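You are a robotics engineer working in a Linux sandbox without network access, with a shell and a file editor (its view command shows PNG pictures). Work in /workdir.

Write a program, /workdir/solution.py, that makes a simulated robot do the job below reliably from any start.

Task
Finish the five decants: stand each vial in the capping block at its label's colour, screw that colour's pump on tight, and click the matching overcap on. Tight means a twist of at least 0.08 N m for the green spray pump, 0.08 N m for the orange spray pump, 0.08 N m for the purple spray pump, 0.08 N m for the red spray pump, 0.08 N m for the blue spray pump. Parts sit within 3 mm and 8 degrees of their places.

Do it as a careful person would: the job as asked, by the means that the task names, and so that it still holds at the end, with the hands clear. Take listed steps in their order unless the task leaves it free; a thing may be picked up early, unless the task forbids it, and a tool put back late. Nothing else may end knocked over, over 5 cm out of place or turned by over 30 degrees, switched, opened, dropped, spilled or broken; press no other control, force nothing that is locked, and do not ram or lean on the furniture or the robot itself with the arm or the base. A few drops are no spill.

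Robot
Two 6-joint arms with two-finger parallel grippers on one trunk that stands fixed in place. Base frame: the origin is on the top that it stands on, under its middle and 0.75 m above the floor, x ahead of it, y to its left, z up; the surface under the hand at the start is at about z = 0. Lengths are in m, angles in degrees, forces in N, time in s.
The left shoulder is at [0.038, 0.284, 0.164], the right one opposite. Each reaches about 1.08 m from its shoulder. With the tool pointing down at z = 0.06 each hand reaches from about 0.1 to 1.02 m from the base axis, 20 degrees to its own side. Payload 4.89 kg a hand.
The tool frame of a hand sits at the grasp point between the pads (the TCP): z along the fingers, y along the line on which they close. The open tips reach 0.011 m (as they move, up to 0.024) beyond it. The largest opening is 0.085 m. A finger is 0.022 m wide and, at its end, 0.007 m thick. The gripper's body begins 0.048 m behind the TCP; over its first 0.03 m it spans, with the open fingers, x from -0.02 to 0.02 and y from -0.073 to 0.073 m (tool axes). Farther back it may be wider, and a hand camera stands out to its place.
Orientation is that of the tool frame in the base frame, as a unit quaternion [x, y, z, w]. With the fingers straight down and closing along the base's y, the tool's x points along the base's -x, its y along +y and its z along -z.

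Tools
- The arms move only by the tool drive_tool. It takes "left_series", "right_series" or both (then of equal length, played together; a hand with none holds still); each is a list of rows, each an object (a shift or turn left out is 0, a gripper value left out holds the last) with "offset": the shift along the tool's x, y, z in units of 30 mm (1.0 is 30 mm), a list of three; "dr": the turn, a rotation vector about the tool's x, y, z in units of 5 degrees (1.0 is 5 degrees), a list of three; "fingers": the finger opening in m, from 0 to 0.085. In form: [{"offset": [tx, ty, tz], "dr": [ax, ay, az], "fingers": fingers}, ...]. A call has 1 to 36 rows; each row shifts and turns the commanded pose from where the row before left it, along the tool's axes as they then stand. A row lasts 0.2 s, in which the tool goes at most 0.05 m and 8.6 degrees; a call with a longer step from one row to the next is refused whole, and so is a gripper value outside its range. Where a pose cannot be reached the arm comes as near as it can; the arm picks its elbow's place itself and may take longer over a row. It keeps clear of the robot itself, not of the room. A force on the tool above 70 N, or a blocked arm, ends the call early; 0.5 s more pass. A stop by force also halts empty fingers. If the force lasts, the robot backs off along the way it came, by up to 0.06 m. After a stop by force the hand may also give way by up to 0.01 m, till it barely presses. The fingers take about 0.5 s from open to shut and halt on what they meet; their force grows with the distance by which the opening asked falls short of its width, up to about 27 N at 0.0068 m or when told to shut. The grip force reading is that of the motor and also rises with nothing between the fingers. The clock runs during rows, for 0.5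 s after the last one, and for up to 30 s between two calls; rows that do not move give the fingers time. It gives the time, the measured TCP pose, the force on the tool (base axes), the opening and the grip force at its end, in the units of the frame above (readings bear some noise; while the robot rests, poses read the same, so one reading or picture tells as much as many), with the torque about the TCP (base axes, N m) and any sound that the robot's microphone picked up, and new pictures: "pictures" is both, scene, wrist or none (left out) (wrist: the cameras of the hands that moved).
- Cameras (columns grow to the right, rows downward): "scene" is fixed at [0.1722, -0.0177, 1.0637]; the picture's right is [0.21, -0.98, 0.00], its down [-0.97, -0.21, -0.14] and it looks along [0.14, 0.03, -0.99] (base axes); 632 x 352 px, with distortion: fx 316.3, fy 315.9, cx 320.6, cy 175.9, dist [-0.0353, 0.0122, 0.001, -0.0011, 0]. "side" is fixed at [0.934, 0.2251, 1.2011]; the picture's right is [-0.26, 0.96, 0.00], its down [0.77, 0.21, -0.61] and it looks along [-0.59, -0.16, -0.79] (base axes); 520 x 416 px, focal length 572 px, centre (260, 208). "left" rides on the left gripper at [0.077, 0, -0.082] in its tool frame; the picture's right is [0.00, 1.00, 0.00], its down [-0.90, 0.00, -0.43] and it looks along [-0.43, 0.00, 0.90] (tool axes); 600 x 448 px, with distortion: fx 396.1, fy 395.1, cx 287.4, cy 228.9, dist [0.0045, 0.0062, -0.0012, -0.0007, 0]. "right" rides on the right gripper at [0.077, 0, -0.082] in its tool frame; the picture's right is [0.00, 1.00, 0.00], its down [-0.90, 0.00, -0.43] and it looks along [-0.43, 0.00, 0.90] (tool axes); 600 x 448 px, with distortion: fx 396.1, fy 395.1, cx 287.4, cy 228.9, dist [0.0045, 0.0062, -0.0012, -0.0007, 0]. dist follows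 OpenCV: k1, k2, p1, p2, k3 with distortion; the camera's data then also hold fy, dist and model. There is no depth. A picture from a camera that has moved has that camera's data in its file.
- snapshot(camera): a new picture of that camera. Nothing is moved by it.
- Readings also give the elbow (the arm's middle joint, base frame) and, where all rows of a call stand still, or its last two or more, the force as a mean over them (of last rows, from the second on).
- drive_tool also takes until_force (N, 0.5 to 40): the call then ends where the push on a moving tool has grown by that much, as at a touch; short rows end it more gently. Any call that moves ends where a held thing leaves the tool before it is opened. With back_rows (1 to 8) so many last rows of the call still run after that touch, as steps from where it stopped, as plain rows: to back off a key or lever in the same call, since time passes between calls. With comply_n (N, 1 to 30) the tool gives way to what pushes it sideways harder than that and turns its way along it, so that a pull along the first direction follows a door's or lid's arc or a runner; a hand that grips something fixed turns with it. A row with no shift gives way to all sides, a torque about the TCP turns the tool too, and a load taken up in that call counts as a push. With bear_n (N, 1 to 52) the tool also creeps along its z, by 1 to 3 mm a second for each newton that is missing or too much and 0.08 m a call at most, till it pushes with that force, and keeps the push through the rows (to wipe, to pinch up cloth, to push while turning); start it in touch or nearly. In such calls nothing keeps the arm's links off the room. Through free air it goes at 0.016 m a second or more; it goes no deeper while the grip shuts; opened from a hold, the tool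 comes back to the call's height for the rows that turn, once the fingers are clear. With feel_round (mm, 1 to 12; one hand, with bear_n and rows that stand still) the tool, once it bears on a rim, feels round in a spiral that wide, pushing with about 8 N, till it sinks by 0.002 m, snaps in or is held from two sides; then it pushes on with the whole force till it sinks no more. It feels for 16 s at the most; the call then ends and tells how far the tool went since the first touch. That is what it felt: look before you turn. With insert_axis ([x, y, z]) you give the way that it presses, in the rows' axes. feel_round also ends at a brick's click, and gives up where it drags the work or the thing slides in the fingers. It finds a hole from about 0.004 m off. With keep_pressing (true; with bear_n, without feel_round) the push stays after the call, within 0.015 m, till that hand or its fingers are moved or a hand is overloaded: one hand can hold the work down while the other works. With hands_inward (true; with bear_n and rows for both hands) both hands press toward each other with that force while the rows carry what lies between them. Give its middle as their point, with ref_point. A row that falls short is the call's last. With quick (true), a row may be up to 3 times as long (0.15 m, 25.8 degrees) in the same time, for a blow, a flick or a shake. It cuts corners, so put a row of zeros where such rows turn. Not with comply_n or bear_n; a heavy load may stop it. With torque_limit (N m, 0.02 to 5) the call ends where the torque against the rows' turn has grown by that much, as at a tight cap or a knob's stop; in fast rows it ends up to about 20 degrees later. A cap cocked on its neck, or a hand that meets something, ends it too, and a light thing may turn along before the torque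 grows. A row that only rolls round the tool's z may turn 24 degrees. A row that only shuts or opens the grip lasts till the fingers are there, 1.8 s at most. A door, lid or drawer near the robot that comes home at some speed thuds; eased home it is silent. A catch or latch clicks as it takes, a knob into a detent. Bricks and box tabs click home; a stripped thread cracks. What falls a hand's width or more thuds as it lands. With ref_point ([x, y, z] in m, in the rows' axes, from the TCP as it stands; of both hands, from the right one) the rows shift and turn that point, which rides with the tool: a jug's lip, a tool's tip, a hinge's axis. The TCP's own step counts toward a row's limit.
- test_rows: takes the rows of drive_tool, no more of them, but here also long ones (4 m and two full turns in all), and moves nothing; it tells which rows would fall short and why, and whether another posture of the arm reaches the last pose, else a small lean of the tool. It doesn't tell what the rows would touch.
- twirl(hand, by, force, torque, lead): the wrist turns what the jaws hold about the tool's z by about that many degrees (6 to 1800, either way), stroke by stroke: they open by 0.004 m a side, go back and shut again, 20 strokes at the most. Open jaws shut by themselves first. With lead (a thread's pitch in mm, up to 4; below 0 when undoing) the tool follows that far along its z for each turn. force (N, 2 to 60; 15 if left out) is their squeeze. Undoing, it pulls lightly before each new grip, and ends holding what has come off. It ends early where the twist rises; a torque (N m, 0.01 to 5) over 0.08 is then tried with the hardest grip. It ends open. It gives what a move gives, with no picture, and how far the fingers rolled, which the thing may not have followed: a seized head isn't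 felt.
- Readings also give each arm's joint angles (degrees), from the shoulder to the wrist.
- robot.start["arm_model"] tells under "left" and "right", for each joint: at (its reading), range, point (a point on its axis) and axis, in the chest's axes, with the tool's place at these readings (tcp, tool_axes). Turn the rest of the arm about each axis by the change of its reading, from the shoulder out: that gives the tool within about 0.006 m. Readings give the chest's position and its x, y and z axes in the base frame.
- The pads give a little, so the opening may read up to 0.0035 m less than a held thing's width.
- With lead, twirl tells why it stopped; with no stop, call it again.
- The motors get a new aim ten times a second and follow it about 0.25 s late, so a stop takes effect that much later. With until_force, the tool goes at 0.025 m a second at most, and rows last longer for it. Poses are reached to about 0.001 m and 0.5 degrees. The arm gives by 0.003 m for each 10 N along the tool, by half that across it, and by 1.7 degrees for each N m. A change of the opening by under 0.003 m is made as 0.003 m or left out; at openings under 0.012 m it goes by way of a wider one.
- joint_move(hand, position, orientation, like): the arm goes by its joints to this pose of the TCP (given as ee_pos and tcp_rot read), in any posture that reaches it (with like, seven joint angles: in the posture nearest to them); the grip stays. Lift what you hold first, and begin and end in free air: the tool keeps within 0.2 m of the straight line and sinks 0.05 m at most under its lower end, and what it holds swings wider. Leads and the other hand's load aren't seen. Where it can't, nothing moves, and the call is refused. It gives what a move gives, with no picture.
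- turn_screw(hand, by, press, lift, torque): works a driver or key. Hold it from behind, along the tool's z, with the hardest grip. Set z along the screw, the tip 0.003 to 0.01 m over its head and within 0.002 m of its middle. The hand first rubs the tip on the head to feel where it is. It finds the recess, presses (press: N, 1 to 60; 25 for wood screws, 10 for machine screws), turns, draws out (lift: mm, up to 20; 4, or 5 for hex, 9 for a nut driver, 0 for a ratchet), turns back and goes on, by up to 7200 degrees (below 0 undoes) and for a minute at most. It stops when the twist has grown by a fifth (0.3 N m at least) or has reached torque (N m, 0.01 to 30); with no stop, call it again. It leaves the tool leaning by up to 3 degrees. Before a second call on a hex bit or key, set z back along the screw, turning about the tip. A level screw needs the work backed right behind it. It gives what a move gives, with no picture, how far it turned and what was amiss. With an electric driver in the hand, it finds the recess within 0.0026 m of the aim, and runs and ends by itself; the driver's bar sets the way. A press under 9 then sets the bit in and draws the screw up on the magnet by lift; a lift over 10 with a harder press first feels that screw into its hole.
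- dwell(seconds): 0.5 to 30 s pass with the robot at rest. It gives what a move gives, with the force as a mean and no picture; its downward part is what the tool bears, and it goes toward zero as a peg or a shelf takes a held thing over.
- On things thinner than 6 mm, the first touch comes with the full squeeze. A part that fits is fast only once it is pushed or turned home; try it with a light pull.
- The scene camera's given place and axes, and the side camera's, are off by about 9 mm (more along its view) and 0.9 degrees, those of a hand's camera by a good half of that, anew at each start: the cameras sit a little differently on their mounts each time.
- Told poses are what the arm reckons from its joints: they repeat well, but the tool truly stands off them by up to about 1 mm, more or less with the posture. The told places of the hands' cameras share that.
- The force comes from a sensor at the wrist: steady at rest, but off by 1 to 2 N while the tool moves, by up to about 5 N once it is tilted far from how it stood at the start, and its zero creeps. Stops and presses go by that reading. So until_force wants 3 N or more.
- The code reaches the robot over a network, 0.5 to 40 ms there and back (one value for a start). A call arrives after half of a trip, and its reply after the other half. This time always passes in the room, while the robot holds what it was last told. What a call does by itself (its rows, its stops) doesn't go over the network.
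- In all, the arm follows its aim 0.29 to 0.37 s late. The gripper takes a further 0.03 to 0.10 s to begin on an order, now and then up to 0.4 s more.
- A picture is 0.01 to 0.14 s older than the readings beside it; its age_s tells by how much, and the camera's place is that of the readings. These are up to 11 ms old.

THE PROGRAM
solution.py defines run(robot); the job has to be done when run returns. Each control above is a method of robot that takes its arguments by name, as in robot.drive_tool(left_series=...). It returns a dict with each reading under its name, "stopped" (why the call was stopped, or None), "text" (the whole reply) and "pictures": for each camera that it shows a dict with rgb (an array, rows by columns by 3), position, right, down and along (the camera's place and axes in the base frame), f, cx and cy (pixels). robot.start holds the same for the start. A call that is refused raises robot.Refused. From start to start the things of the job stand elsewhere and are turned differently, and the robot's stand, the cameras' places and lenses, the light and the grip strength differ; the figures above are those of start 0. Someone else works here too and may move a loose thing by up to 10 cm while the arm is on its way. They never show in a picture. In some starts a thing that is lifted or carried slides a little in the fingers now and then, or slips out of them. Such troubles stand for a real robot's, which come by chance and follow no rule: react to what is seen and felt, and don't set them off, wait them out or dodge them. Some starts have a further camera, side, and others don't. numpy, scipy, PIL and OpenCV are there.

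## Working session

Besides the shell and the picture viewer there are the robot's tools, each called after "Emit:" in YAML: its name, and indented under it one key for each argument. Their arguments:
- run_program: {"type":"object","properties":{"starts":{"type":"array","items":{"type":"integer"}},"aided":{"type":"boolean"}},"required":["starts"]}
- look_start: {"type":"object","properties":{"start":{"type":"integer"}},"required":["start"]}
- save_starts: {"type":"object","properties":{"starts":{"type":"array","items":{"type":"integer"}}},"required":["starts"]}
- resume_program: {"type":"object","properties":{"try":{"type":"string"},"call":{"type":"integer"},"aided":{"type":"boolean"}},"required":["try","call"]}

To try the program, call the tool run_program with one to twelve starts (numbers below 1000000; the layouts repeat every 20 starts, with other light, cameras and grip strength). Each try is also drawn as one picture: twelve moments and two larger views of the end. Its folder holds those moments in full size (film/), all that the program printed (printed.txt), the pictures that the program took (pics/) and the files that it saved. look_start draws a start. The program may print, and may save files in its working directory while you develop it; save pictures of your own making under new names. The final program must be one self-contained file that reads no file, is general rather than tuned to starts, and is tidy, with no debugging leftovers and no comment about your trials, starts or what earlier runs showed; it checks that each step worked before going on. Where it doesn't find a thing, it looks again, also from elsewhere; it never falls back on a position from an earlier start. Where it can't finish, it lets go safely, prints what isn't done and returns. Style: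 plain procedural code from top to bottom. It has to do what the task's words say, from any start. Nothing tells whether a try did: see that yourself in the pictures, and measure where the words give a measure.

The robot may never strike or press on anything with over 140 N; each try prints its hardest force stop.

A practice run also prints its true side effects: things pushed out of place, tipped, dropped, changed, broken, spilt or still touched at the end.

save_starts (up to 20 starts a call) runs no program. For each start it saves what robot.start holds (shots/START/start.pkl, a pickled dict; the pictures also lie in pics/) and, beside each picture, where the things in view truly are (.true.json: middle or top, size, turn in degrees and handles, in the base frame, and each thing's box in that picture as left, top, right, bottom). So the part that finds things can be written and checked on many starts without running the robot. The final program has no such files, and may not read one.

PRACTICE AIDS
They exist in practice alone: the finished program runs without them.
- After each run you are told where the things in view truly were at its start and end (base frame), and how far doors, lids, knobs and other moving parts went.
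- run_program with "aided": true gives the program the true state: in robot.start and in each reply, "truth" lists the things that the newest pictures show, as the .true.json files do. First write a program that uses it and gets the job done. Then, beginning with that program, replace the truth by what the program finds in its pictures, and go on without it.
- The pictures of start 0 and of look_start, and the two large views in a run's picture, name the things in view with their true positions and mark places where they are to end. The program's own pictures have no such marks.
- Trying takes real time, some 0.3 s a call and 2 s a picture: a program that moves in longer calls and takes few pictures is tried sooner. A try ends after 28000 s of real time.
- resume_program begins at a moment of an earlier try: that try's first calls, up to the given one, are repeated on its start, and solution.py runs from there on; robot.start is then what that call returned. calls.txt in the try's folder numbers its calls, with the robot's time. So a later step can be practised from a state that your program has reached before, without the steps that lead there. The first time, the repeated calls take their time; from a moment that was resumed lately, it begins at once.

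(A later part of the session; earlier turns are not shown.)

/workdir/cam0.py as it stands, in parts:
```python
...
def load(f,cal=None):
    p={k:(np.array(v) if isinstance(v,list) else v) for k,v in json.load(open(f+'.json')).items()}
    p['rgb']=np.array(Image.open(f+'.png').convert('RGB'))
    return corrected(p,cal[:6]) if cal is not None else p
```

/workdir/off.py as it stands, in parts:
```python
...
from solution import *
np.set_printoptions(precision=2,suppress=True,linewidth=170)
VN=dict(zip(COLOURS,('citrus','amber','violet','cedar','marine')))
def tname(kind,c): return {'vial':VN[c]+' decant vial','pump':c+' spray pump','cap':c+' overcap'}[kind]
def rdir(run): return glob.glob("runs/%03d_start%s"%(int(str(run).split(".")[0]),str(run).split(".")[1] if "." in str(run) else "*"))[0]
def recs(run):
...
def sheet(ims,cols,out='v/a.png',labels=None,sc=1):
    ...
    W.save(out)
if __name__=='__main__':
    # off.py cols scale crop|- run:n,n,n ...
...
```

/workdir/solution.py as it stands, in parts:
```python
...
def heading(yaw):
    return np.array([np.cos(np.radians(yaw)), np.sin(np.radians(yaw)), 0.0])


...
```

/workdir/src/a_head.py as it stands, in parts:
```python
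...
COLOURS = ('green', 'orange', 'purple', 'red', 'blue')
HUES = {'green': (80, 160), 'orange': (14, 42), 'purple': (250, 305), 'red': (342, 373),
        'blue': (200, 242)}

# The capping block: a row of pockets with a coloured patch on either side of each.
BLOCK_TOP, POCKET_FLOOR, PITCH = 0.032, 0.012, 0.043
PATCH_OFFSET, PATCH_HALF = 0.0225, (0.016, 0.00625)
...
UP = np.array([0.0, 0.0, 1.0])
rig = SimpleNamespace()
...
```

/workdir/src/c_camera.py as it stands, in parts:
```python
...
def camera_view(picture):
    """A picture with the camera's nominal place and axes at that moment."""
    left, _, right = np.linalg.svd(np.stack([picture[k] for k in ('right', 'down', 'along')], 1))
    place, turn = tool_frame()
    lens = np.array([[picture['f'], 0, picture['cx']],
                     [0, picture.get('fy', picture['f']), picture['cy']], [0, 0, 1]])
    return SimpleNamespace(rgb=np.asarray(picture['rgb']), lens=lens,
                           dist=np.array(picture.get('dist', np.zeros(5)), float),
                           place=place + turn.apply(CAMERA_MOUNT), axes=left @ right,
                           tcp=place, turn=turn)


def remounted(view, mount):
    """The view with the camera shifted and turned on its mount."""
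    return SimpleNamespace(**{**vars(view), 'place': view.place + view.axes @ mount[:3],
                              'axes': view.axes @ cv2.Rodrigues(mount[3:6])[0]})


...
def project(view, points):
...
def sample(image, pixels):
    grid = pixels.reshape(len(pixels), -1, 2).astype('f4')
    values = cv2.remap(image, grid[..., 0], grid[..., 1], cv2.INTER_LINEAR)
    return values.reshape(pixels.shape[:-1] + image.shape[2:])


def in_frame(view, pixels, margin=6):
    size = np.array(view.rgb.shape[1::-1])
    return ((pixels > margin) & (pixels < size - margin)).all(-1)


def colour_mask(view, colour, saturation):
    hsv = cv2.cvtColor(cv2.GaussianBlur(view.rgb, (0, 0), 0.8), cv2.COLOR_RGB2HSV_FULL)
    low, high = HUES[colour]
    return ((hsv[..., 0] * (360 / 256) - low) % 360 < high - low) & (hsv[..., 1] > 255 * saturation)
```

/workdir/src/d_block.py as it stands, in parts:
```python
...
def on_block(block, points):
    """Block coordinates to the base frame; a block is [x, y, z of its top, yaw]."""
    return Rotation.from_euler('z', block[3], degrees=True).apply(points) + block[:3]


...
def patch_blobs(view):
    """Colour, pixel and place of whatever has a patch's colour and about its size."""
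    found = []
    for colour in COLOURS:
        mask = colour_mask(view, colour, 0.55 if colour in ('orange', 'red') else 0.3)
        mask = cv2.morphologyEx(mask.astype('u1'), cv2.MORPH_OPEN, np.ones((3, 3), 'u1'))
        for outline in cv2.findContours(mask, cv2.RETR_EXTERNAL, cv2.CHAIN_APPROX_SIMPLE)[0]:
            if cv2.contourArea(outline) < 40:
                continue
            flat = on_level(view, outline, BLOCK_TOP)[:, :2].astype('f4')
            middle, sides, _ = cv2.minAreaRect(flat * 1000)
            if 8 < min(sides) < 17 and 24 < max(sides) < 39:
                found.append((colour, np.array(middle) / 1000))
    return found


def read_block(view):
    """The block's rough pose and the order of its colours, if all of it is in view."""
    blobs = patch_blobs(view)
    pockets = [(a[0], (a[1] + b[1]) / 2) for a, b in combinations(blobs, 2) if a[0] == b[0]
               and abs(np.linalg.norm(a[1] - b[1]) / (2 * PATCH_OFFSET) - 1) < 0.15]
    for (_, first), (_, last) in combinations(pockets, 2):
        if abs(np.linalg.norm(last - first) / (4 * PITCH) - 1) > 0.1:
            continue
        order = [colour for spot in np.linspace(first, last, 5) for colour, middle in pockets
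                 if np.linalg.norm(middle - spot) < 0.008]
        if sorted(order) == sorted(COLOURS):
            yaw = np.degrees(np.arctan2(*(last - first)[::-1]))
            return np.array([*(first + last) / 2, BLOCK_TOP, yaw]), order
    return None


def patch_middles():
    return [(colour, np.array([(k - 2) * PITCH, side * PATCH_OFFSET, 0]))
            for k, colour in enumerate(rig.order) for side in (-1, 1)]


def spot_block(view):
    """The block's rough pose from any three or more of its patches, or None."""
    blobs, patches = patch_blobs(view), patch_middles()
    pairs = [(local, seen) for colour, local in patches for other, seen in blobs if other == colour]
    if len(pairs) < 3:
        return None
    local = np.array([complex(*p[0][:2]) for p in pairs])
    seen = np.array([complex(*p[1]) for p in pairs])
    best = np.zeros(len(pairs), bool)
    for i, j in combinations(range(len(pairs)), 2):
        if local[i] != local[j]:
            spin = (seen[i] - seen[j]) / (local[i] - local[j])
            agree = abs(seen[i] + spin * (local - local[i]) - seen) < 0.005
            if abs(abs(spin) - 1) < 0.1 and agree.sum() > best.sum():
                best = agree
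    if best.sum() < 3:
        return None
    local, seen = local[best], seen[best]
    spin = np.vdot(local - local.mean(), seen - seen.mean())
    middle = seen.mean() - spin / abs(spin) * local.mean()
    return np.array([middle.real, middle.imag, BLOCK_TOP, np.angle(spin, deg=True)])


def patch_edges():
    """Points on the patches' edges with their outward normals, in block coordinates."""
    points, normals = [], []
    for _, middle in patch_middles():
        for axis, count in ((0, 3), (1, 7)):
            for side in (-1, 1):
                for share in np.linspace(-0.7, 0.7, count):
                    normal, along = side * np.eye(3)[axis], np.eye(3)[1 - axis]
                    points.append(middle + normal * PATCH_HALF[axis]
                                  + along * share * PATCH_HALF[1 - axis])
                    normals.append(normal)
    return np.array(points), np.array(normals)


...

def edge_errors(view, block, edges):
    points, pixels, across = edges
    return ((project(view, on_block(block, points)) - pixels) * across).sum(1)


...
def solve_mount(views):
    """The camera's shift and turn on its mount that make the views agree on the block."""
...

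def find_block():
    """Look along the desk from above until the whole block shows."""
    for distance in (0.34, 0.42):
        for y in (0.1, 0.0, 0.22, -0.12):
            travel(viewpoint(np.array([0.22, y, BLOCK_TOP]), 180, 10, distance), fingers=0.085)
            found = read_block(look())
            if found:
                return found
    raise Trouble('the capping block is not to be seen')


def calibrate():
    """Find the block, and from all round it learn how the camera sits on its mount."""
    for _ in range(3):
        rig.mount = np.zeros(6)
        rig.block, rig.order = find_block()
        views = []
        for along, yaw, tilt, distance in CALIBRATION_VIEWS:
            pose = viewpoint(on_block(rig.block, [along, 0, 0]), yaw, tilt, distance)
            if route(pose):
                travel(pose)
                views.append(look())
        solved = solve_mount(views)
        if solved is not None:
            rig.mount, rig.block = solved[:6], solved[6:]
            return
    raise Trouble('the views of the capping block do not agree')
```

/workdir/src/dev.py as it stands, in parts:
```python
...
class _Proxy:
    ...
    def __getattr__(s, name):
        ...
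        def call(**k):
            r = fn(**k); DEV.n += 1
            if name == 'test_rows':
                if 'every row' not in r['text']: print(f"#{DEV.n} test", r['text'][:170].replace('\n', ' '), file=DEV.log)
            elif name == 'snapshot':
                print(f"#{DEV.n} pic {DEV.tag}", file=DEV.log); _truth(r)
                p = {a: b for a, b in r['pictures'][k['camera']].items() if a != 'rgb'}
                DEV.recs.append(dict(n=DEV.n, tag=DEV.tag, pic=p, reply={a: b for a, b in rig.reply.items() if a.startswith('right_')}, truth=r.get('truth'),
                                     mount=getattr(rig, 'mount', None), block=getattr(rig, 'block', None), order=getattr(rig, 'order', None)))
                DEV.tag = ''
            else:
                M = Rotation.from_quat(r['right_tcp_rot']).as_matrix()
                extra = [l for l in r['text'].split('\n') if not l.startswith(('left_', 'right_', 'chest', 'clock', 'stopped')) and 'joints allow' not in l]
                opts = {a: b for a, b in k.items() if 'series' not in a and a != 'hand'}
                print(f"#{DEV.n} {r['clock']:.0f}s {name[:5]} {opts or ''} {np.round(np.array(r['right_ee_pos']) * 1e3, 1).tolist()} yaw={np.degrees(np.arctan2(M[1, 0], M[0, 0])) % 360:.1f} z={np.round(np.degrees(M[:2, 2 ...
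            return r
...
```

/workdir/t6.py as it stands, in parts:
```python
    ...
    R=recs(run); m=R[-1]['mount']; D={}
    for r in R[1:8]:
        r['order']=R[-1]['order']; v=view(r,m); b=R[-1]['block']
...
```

View /workdir/v/a.png

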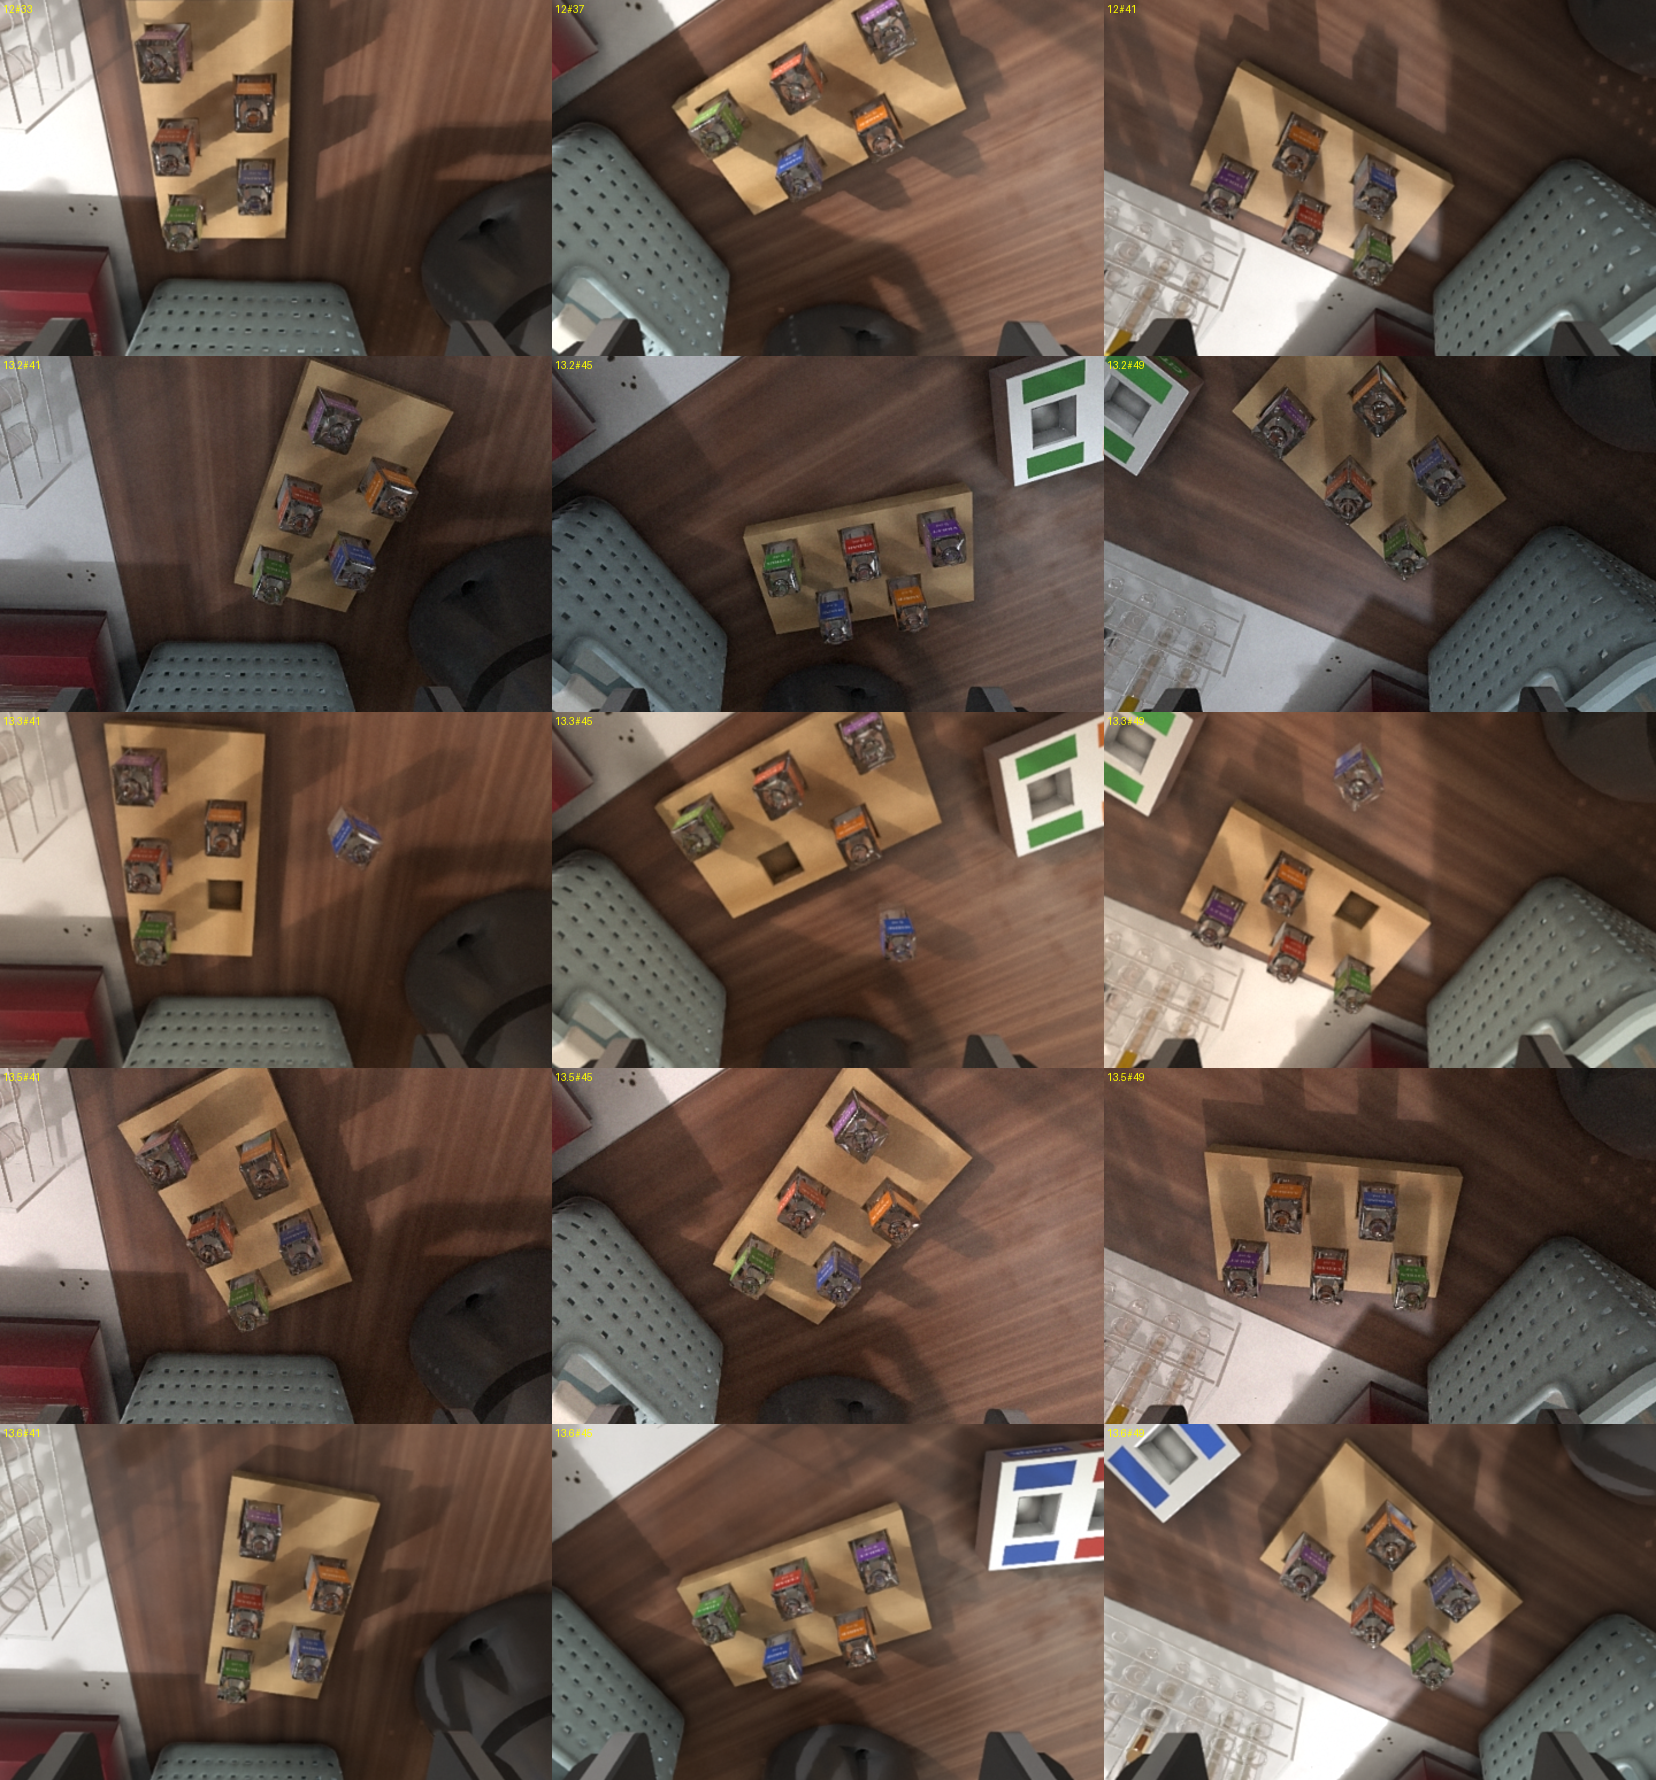

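```bash
cd /workdir; sed -i 's/^np.set_printoptions(precision=2,suppress=True,linewidth=170)/&\nif os.path.exists("v\/a.png"): os.remove("v\/a.png")/' off.py; sed -i 's/for r in R\[1:8\]:/for r in R[1:7]:/' t6.py; python t6.py
```

```text
12 grey [[163.0, 159.0, 153.0], [188.0, 184.0, 177.0], [243.0, 241.0, 235.0]] {'green': [72.0, 150.0, 71.0], 'orange': [238.0, 132.0, 47.0], 'purple': [123.0, 74.0, 167.0], 'red': [204.0, 68.0, 63.0], 'blue': [71.0, 102.0, 189.0]}
13.2 grey [[121.0, 123.0, 123.0], [132.0, 133.0, 135.0], [190.0, 194.0, 200.0]] {'green': [50.0, 109.0, 55.0], 'orange': [157.0, 88.0, 36.0], 'purple': [80.0, 48.0, 118.0], 'red': [139.0, 44.0, 43.0], 'blue': [45.0, 73.0, 146.0]}
13.3 grey [[174.0, 160.0, 143.0], [185.0, 170.0, 153.0], [255.0, 254.0, 245.0]] {'green': [80.0, 148.0, 67.0], 'orange': [234.0, 123.0, 43.0], 'purple': [119.0, 67.0, 142.0], 'red': [197.0, 59.0, 49.0], 'blue': [67.0, 96.0, 170.0]}
13.5 grey [[139.0, 129.0, 120.0], [170.0, 158.0, 151.0], [245.0, 233.0, 225.0]] {'green': [67.0, 127.0, 61.0], 'orange': [202.0, 103.0, 41.0], 'purple': [103.0, 60.0, 133.0], 'red': [172.0, 52.0, 47.0], 'blue': [53.0, 78.0, 149.0]}
13.6 grey [[168.0, 166.0, 158.0], [192.0, 190.0, 183.0], [241.0, 240.0, 234.0]] {'green': [71.0, 147.0, 70.0], 'orange': [223.0, 126.0, 49.0], 'purple': [118.0, 75.0, 159.0], 'red': [183.0, 63.0, 59.0], 'blue': [60.0, 92.0, 173.0]}
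```

View /workdir/v/a.png

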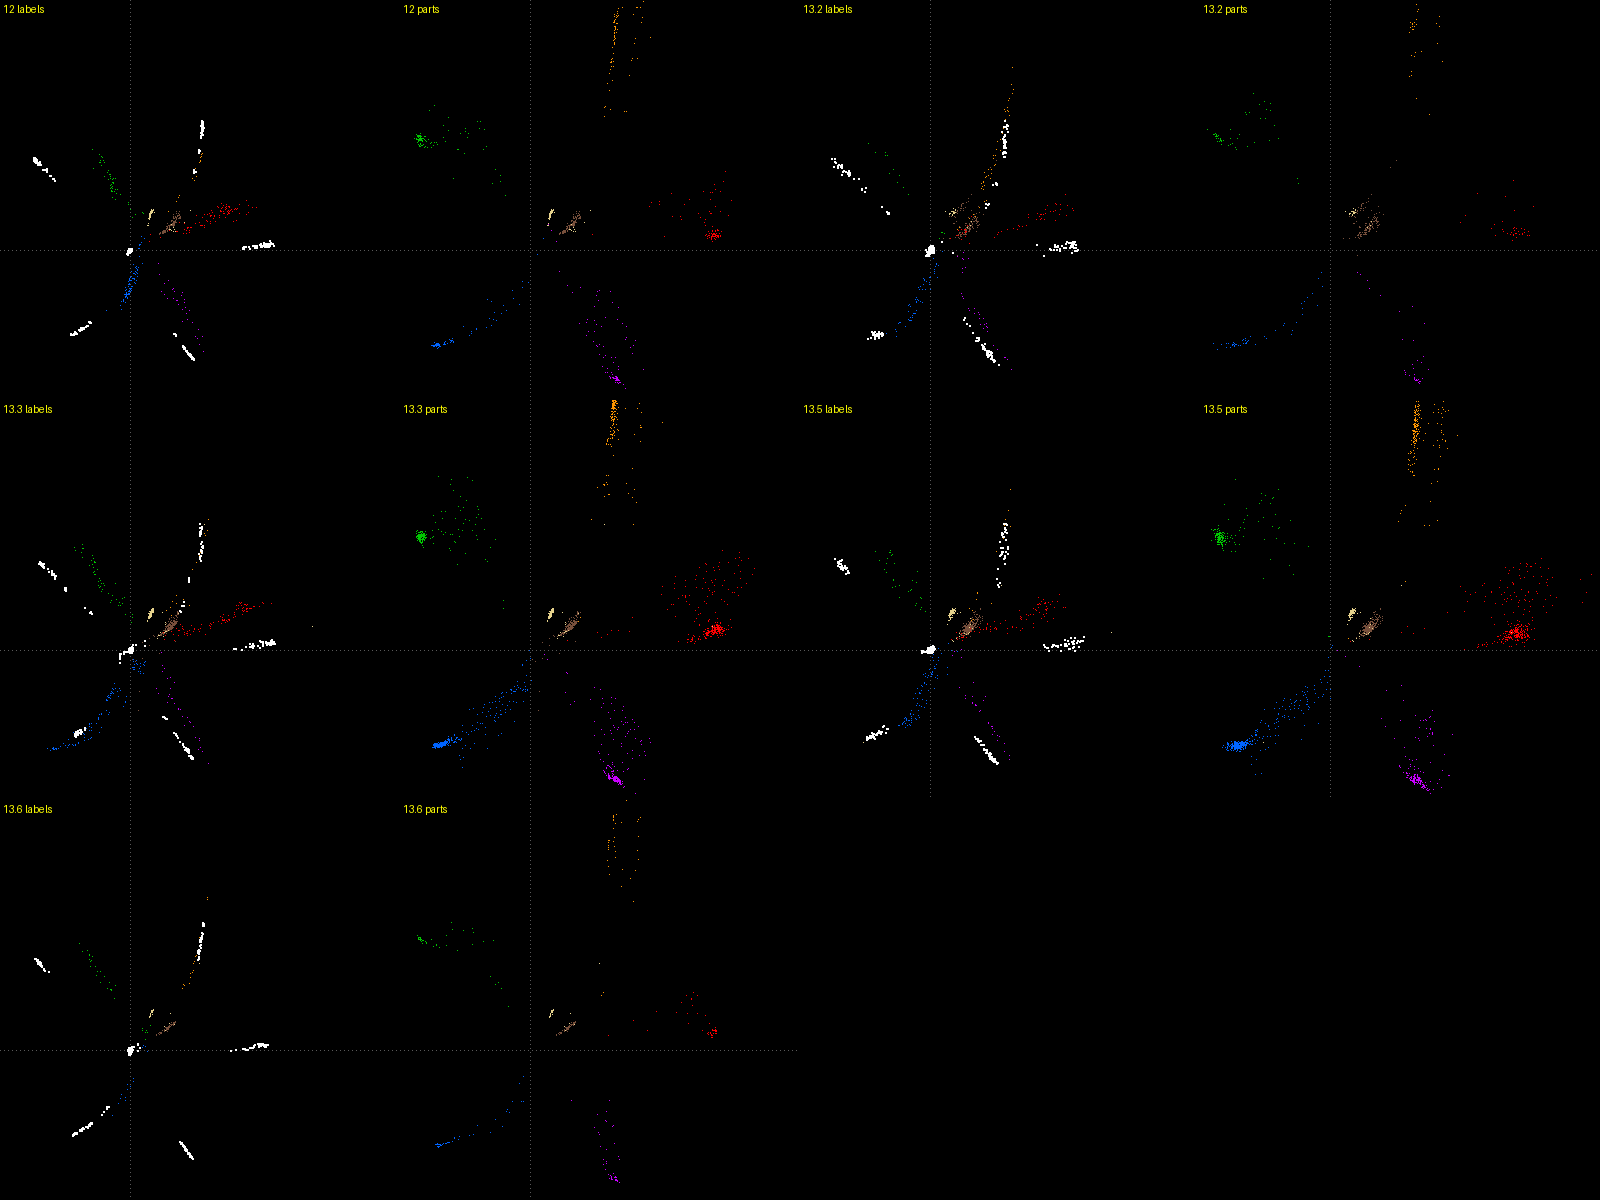

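```bash
cd /workdir; python - <<'E'
s=open('src/a_head.py').read()
old=s[s.index("HUES = {"):s.index("# The capping block")]
new='''# Each colour is a region bounded by lines p * log(R/G) + q * log(G/B) > r.
COLOUR_BOUNDS = {'green': ((-0.95, 0.3, 0.14), (0, 1, 0.15)),
                 'orange': ((0, 1, 0.55), (1, 0, 0.33), (-0.65, 0.75, 0.05)),
                 'purple': ((0, -1, 0.1), (1, 0, 0.13), (-0.4, -0.9, 0.0)),
                 'red': ((1, 0, 0.52), (0.55, -0.83, 0.0), (0, 1, -0.12)),
                 'blue': ((0, -1, 0.12), (-1, 0, -0.11))}

# The parts, measured up from a vial's foot, a pump's collar and an overcap's rim.
VIAL_HALF, VIAL_HEIGHT = 0.0105, 0.055
LABEL = (0.0095, 0.021, 0.040)  # half width, lower and upper edge
SECTIONS = {'pump': ((0.0064, 0.0, 0.0105), (0.00565, 0.0105, 0.014), (0.0045, 0.014, 0.024)),
            'overcap': ((0.008, 0.0, 0.027),)}  # radius, from, to

'''
s=s.replace(old,new); open('src/a_head.py','w').write(s)
s=open('src/c_camera.py').read()
s=s[:s.index("def colour_mask")]+'''def tints(rgb):
    logs = np.log(rgb.astype('f4') + 6)
    return logs[..., :2] - logs[..., 1:]


def evidence(view, colour):
    """How much each pixel looks like the colour, from -1 to 1."""
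    if colour not in view.colours:
        tint = tints(cv2.GaussianBlur(view.rgb.astype('f4'), (0, 0), 0.7)) - rig.cast
        margin = np.min([tint @ np.float32([p, q]) - r for p, q, r in COLOUR_BOUNDS[colour]], 0)
        view.colours[colour] = np.tanh(margin / 0.12).astype('f4')
    return view.colours[colour]


def blobs(view, colour):
    mask = cv2.morphologyEx((evidence(view, colour) > 0).astype('u1'), cv2.MORPH_OPEN,
                            np.ones((3, 3), 'u1'))
    outlines = cv2.findContours(mask, cv2.RETR_EXTERNAL, cv2.CHAIN_APPROX_NONE)[0]
    return [outline[:, 0] for outline in outlines if cv2.contourArea(outline) > 20]


def find_edges(view, colour, points, normals, tangents, reach):
    """Where the colour ends across each edge point: pixels, pixel normals and which are clear."""
    pixels = project(view, points)
    along = project(view, points + 1e-4 * tangents) - pixels
    along /= np.linalg.norm(along, axis=1, keepdims=True) + 1e-12
    across = along[:, ::-1] * [1, -1]
    across *= np.sign(((project(view, points + 1e-4 * normals) - pixels) * across).sum(1))[:, None]
    steps = np.arange(-reach - 2, reach + 2.01, 0.25)
    grid = (pixels[:, None, None] + steps[:, None, None] * across[:, None, None]
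            + np.arange(-1, 2)[:, None] * along[:, None, None])
    shade = sample(view.rgb, grid).mean(2)
    likeness = sample(evidence(view, colour), grid).mean(2)
    gate = np.clip(likeness[:, :-16] - likeness[:, 16:], 0, 1) * (likeness[:, :-16] > -0.3)
    change = np.linalg.norm(shade[:, 5:-11] - shade[:, 11:-5], axis=2) * gate
    peak, strength = change.argmax(1), change.max(1)
    weight = np.clip(change - 0.5 * strength[:, None], 0, None)
    weight *= abs(np.arange(change.shape[1]) - peak[:, None]) < 8
    shift = weight @ steps[8:-8] / (weight.sum(1) + 1e-9)
    clear = (strength > 4) & in_frame(view, pixels) & (peak > 0) & (peak < change.shape[1] - 1)
    return pixels + shift[:, None] * across, across, clear

'''
s=s.replace("rgb=np.asarray(picture['rgb']), lens=lens,","rgb=np.asarray(picture['rgb'], 'f4'), colours={}, lens=lens,").replace("np.log(rgb.astype('f4') + 6)","np.log(rgb + 6)").replace("view.rgb.astype('f4'), (0, 0), 0.7","view.rgb, (0, 0), 0.7")
s=s.replace("""    grid = pixels.reshape(len(pixels), -1, 2).astype('f4')
    values = cv2.remap(image, grid[..., 0], grid[..., 1], cv2.INTER_LINEAR)
""","""    grid = pixels.reshape(len(pixels), -1, 2).astype('f4')
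    values = cv2.remap(image, grid, None, cv2.INTER_LINEAR, borderMode=cv2.BORDER_REPLICATE)
""")
open('src/c_camera.py','w').write(s)
s=open('src/d_block.py').read()
old=s[s.index("        mask = colour_mask"):s.index("            flat = on_level")]
s=s.replace(old,"        for outline in blobs(view, colour):\n")
s=s.replace("blobs = patch_blobs(view)\n","found = patch_blobs(view)\n").replace("combinations(blobs, 2)","combinations(found, 2)").replace("    blobs, patches = patch_blobs(view), patch_middles()\n    pairs = [(local, seen) for colour, local in patches for other, seen in blobs if other == colour]","    pairs = [(local, seen) for other, seen in patch_blobs(view)\n             for colour, local in patch_middles() if other == colour]")
old=s[s.index("def patch_edges"):s.index("def edge_errors")]
s=s.replace(old,'''def rectangle_edges(middle, axes, halves, counts):
    """Points along a rectangle's four edges, with their outward normals and tangents."""
    return [(middle + side * axes[i] * halves[i] + share * axes[1 - i] * halves[1 - i],
             side * axes[i], axes[1 - i])
            for i in (0, 1) for side in (-1, 1) for share in np.linspace(-0.75, 0.75, counts[i])]


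def block_edges(view, block, reach):
    """The patch edges that show in the view: block points, pixels and pixel normals."""
    turn = Rotation.from_euler('z', block[3], degrees=True)
    found = []
    for colour, middle in patch_middles():
        points, normals, tangents = np.stack(rectangle_edges(middle, np.eye(3), PATCH_HALF, (3, 7)), 1)
        pixels, across, clear = find_edges(view, colour, on_block(block, points),
                                           turn.apply(normals), turn.apply(tangents), reach)
        found.append((points[clear], pixels[clear], across[clear]))
    return [np.concatenate(column) for column in zip(*found)]


''')
s=s.replace("        rig.mount = np.zeros(6)\n","        rig.mount, rig.cast = np.zeros(6), np.zeros(2, 'f4')\n")
s=s.replace("            rig.mount, rig.block = solved[:6], solved[6:]\n","            rig.mount, rig.block = solved[:6], solved[6:]\n            rig.cast = colour_cast([remounted(view, rig.mount) for view in views])\n")
s=s.replace("def find_block():",'''def colour_cast(views):
    """The tint that the camera gives to the grey between the pockets."""
    grey = on_block(rig.block, [[x * PITCH, y, 0] for x in (-1.5, -0.5, 0.5, 1.5)
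                                for y in (-0.02, 0, 0.02)])
    shades = np.concatenate([sample(view.rgb, project(view, grey))[in_frame(view, project(view, grey))]
                             for view in views])
    return np.median(tints(shades[np.argsort(shades.max(1))[:len(shades) // 2]]), 0)


def find_block():''')
open('src/d_block.py','w').write(s)
s=open('src/dev.py').read()
s=s.replace("mount=getattr(rig, 'mount', None),","mount=getattr(rig, 'mount', None), cast=getattr(rig, 'cast', None),")
open('src/dev.py','w').write(s)
E
cat > src/e_parts.py <<'E'

# ---------------------------------------------------------------- vials, pumps and overcaps

def part_at(kind, colour, place, turn):
    return SimpleNamespace(kind=kind, colour=colour, place=np.array(place, float), turn=turn)


def coloured_middle(kind):
    return UP * (np.mean(LABEL[1:]) if kind == 'vial' else SECTIONS[kind][-1][2] / 2)


def surface(kind):
    """Points on a part's coloured faces, with normals as long as the area they stand for."""
    cells = []
    if kind == 'vial':
        half, low, high = LABEL
        shares = np.linspace(-0.83, 0.83, 6)
        for out in map(heading, (0, 90, 180, 270)):
            cells += [(out * VIAL_HALF + np.cross(UP, out) * half * a + UP * (high - low) / 2 * b
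                       + coloured_middle(kind), out) for a in shares for b in shares]
        return np.stack(cells, 1)
    outs = [heading(angle) for angle in range(0, 360, 30)]
    for radius, low, high in SECTIONS[kind]:
        count = int(round((high - low) / 0.0035))
        for z in low + (np.arange(count) + 0.5) * (high - low) / count:
            cells += [(out * radius + UP * z, out * radius * (high - low) / count / 2) for out in outs]
    for (radius, *ends), side in ((SECTIONS[kind][0], 0), (SECTIONS[kind][-1], 1)):
        cells += [(out * radius * share + UP * ends[side], UP * (2 * side - 1) * radius ** 2 / 8)
                  for out in outs for share in (0.5, 0.87)]
    return np.stack(cells, 1)


def outline(kind, eye):
    """Points, normals and tangents of the edges where a part's colour ends, seen from the eye."""
    edges = []
    if kind == 'vial':
        half, low, high = LABEL
        for out in map(heading, (0, 90, 180, 270)):
            middle = out * VIAL_HALF + coloured_middle(kind)
            if (eye - middle) @ out > 0.25 * np.linalg.norm(eye - middle):
                edges += rectangle_edges(middle, (np.cross(UP, out), UP), (half, (high - low) / 2),
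                                         (6, 8))
        return np.stack(edges, 1) if edges else np.zeros((3, 0, 3))
    bearing = np.degrees(np.arctan2(eye[1], eye[0]))
    for radius, low, high in SECTIONS[kind]:
        for out in map(heading, bearing + np.arange(0, 360, 12)):
            edges += [(out * radius + UP * z, out + UP * side, np.cross(UP, out))
                      for z, side in ((low, -1), (high, 1))]
        spread = np.degrees(np.arccos(min(radius / np.hypot(*eye[:2]), 1)))
        for out in map(heading, (bearing - spread, bearing + spread)):
            edges += [(out * radius + UP * z, out, UP) for z in np.arange(low + 0.001, high, 0.002)]
    points, outs, tangents = np.stack(edges, 1)
    normals = np.cross(tangents, points - eye)
    normals *= (np.sign((normals * outs).sum(1)) / np.linalg.norm(normals, axis=1))[:, None]
    rays = points + 0.0003 * normals - eye
    nearest = -(rays[:, :2] @ eye[:2]) / (rays[:, :2] ** 2).sum(1)
    free = np.ones(len(rays), bool)
    for radius, low, high in SECTIONS[kind]:
        ends = np.sort((np.array([[low], [high]]) - eye[2]) / (rays[:, 2] + 1e-12), 0)
        free &= np.hypot(*(eye[:2] + np.clip(nearest, *ends)[:, None] * rays[:, :2]).T) > radius
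    return points[free], normals[free], tangents[free]


def likeness(views, part, places, turns):
    """For many poses at once, how much of the part's colour lies where its faces would show."""
    points, normals = surface(part.kind)
    spins = turns.as_matrix().transpose(0, 2, 1)
    points, normals = points @ spins + places[:, None], normals @ spins
    total = np.zeros(len(places))
    for view in views:
        area = np.clip(((view.place - points) * normals).sum(2), 0, None)
        pixels = project(view, points)
        seen = sample(evidence(view, part.colour), pixels) * in_frame(view, pixels, 0)
        total += (area * seen).sum(1) / area.sum(1).mean()
    return total / len(views)


def search(views, part, frame, spread, tries=500):
    """The best match near the part's pose; spread is in m and degrees along the frame's axes."""
    random = np.random.default_rng(0)
    middle = coloured_middle(part.kind)
    steps = random.uniform(-1, 1, (tries, 6))
    for scale in np.geomspace(0.25, 0.02, 8):
        turns = Rotation.from_rotvec(frame.apply(steps[:, 3:] * spread[3:]), degrees=True) * part.turn
        places = (part.place + part.turn.apply(middle) + frame.apply(steps[:, :3] * spread[:3])
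                  - turns.apply(middle))
        ranks = np.argsort(-likeness(views, part, places, turns))
        steps = steps[random.choice(ranks[:tries // 12], 250)] + random.normal(0, scale, (250, 6))
        steps = np.clip(steps, -1, 1)
    return part_at(part.kind, part.colour, places[ranks[0]], turns[ranks[0]])


def refine(views, part, prior, frame, trust):
    """Fit the part's outline to the pictures, trusting the prior pose to so many m and degrees.

    The result's support is the share of its outline that the pictures bear out.
    """
    def posed(x):
        return (prior.place + frame.apply(x[:3] * trust[:3]),
                Rotation.from_rotvec(frame.apply(x[3:] * trust[3:]), degrees=True) * prior.turn)

    def errors(x):
        place, turn = posed(x)
        return np.concatenate([((project(view, turn.apply(points) + place) - pixels) * across).sum(1)
                               for view, points, pixels, across in found] + [x])

    place, turn = part.place, part.turn
    x = np.r_[frame.inv().apply(place - prior.place),
              frame.inv().apply((turn * prior.turn.inv()).as_rotvec(degrees=True))] / trust
    for reach in (4, 3, 2):
        found, expected = [], 0
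        for view in views:
            points, normals, tangents = outline(part.kind, turn.inv().apply(view.place - place))
            if len(points):
                pixels, across, clear = find_edges(view, part.colour, turn.apply(points) + place,
                                                   turn.apply(normals), turn.apply(tangents), reach)
                found.append((view, points[clear], pixels[clear], across[clear]))
                expected += in_frame(view, pixels).sum()
        x = least_squares(errors, x, loss='soft_l1', f_scale=0.5, x_scale='jac', max_nfev=15).x
        place, turn = posed(x)
    fitted = part_at(part.kind, part.colour, place, turn)
    fitted.support = (abs(errors(x)[:-6]) < 0.9).sum() / max(expected, 25)
    return fitted

E
cat > build.sh <<'E'
#!/bin/sh
# build.sh MAIN [final]
cd /workdir
if [ "$2" = final ]; then cat src/[a-y]_*.py src/$1.py > solution.py; else cat src/[a-y]_*.py src/$1.py src/dev.py > solution.py; fi
python -c "import solution"
E
chmod +x build.sh; ./build.sh z_aided
cat >> off.py <<'E'
_cal={}
def prep(run):
    R=recs(run); f=rdir(run)+'/cal.pkl'
    if R[-1].get('cast') is None:
        if not os.path.exists(f):
            for r in R: r['order']=R[-1]['order']
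            rig.cast=np.zeros(2,'f4')
            use=[r for r in R[1:] if r['tag']=='' and r['n']<40] + ([r for r in R if r['n'] in(68,168,45)] if str(run)=='12' else [])
            x=solve_mount([view(r,np.zeros(6)) for r in use]); rig.block=x[6:]
            vs=[view(r,x[:6]) for r in use]; rig.block=x[6:]; pickle.dump((x,colour_cast(vs)),open(f,'wb'))
        x,cast=pickle.load(open(f,'rb'))
        for r in R: r['mount']=x[:6]; r['order']=R[-1]['order']; r['cast']=cast
    rig.cast=R[-1]['cast']
    return R
KIND={'vial':'vial','pump':'pump','cap':'overcap','overcap':'overcap'}
def tpart(r,kind,c):
    t=r['T'].get(tname('cap' if kind=='overcap' else kind,c))
    if t is None: return None
    z=t['centre'][2]+{'vial':-0.0275,'pump':0.0043,'overcap':-0.0135}[kind]
    p=part_at(kind,c,[*t['centre'][:2],z],Rotation.from_euler('z',t['yaw'],degrees=True)); p.tilt=t['tilt']; return p
def overlay(v,p,sc=4,half=45,gamma=0.7):
    c=project(v,p.place+p.turn.apply(coloured_middle(p.kind))).round().astype(int)
    im=cv2.warpAffine(v.rgb,np.array([[sc,0,-(c[0]-half)*sc],[0,sc,-(c[1]-half)*sc]],float),(2*half*sc,2*half*sc),flags=cv2.INTER_CUBIC)
    im=(255*(np.clip(im,0,255)/255)**gamma).astype('u1')
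    P,N,T=outline(p.kind,p.turn.inv().apply(v.place-p.place))
    if len(P):
        W=p.turn.apply(P)+p.place; px,_,ok=find_edges(v,p.colour,W,p.turn.apply(N),p.turn.apply(T),2)
        for q in project(v,W): cv2.circle(im,tuple(((q-c+half)*sc).round().astype(int).tolist()),1,(0,255,255),-1)
        for q in px[ok]: cv2.circle(im,tuple(((q-c+half)*sc).round().astype(int).tolist()),1,(255,255,255),-1)
    return im
I=Rotation.identity()
E
python - <<'E'
s=open('/workdir/off.py').read()
i=s.index("if __name__=='__main__':"); j=s.index("_cal={}")
open('/workdir/off.py','w').write(s[:i]+s[j:]+s[i:j])
E
cat > t7.py <<'E'
from off import *
import time
ims=[];lab=[]
for run in ('13.3','13.5'):
  R=prep(run); print(run,R[-1]['mount'][:3]*1e3,np.degrees(R[-1]['mount'][3:]),rig.cast)
  for kind,c in (('vial','red'),('vial','orange'),('pump','orange'),('pump','green'),('cap','orange'),('cap','purple')):
    rs=[r for r in R if r['tag'] in(f'view {kind} {c}',f'hover {kind} {c}',f'held {kind} {c}')]
    vs=[view(r) for r in rs]; t=tpart(rs[0],KIND[kind],c); t0=time.time()
    p=search(vs[:2],t,I,np.array([.006,.006,.001,1,1,45])); t1=time.time()
    q=refine(vs[:2],p,t,I,np.array([.01,.01,.0005,.3,.3,30]))
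    print(kind,c,(p.place-t.place)*1e3,(q.place-t.place)*1e3,(q.turn*t.turn.inv()).as_rotvec(degrees=True),round(q.support,2),round(t1-t0,2),round(time.time()-t1,2))
    if run=='13.3':
      for v in vs: ims.append(overlay(v,q,3,48))
sheet(ims,6)
E
python t7.py
```

```text
13.3 [ 2.32 -1.09 -6.21] [-0.13  0.08  0.59] [0.09 0.1 ]
vial red [-1.63  1.29 -0.83] [-0.45  1.96 -0.41] [-0.17  0.04  0.77] 0.71 0.27 0.06
vial orange [ 0.62  2.29 -0.82] [-0.26  1.85  0.12] [-0.27 -0.04  0.99] 0.88 0.21 0.04
pump orange [ 0.36  0.57 -1.  ] [-0.34  0.6  -0.44] [-0.18 -0.01 -7.9 ] 0.84 0.15 0.09
pump green [-0.23 -0.13 -0.92] [-0.44 -0.26 -0.79] [ 0.03 -0.02 33.26] 0.93 0.14 0.09
cap orange [ 0.73  0.15 -1.  ] [-0.05  0.15 -1.1 ] [ -0.17   0.11 -23.05] 0.97 0.18 0.12
cap purple [ 0.73  0.1  -1.  ] [-0.84 -0.11 -0.04] [  0.06  -0.11 -16.31] 0.49 0.11 0.04
13.5 [-0.15 -2.38  4.03] [-0.11  0.44 -0.78] [0.07 0.04]
vial red [-1.27  1.13 -0.5 ] [-1.75  1.75 -0.39] [-0.17 -0.07  0.49] 0.8 0.14 0.03
vial orange [-1.27  1.55 -0.04] [-1.26 -0.09  2.18] [-0.02 -0.01  0.31] 0.79 0.13 0.02
pump orange [ 0.14  0.3  -1.  ] [ 0.1   0.36 -1.52] [ -0.46   0.26 -25.51] 0.79 0.1 0.06
pump green [ 0.45  0.78 -1.  ] [-0.16  0.8  -0.49] [  0.04   0.11 -17.26] 0.92 0.11 0.09
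cap orange [ 0.12  0.07 -0.94] [-1.07  0.23 -0.17] [-0.12 -0.09  3.85] 0.93 0.12 0.04
cap purple [ 0.63  1.39 -0.95] [-0.26  0.76 -1.96] [  0.01   0.   -12.09] 0.5 0.12 0.07
```

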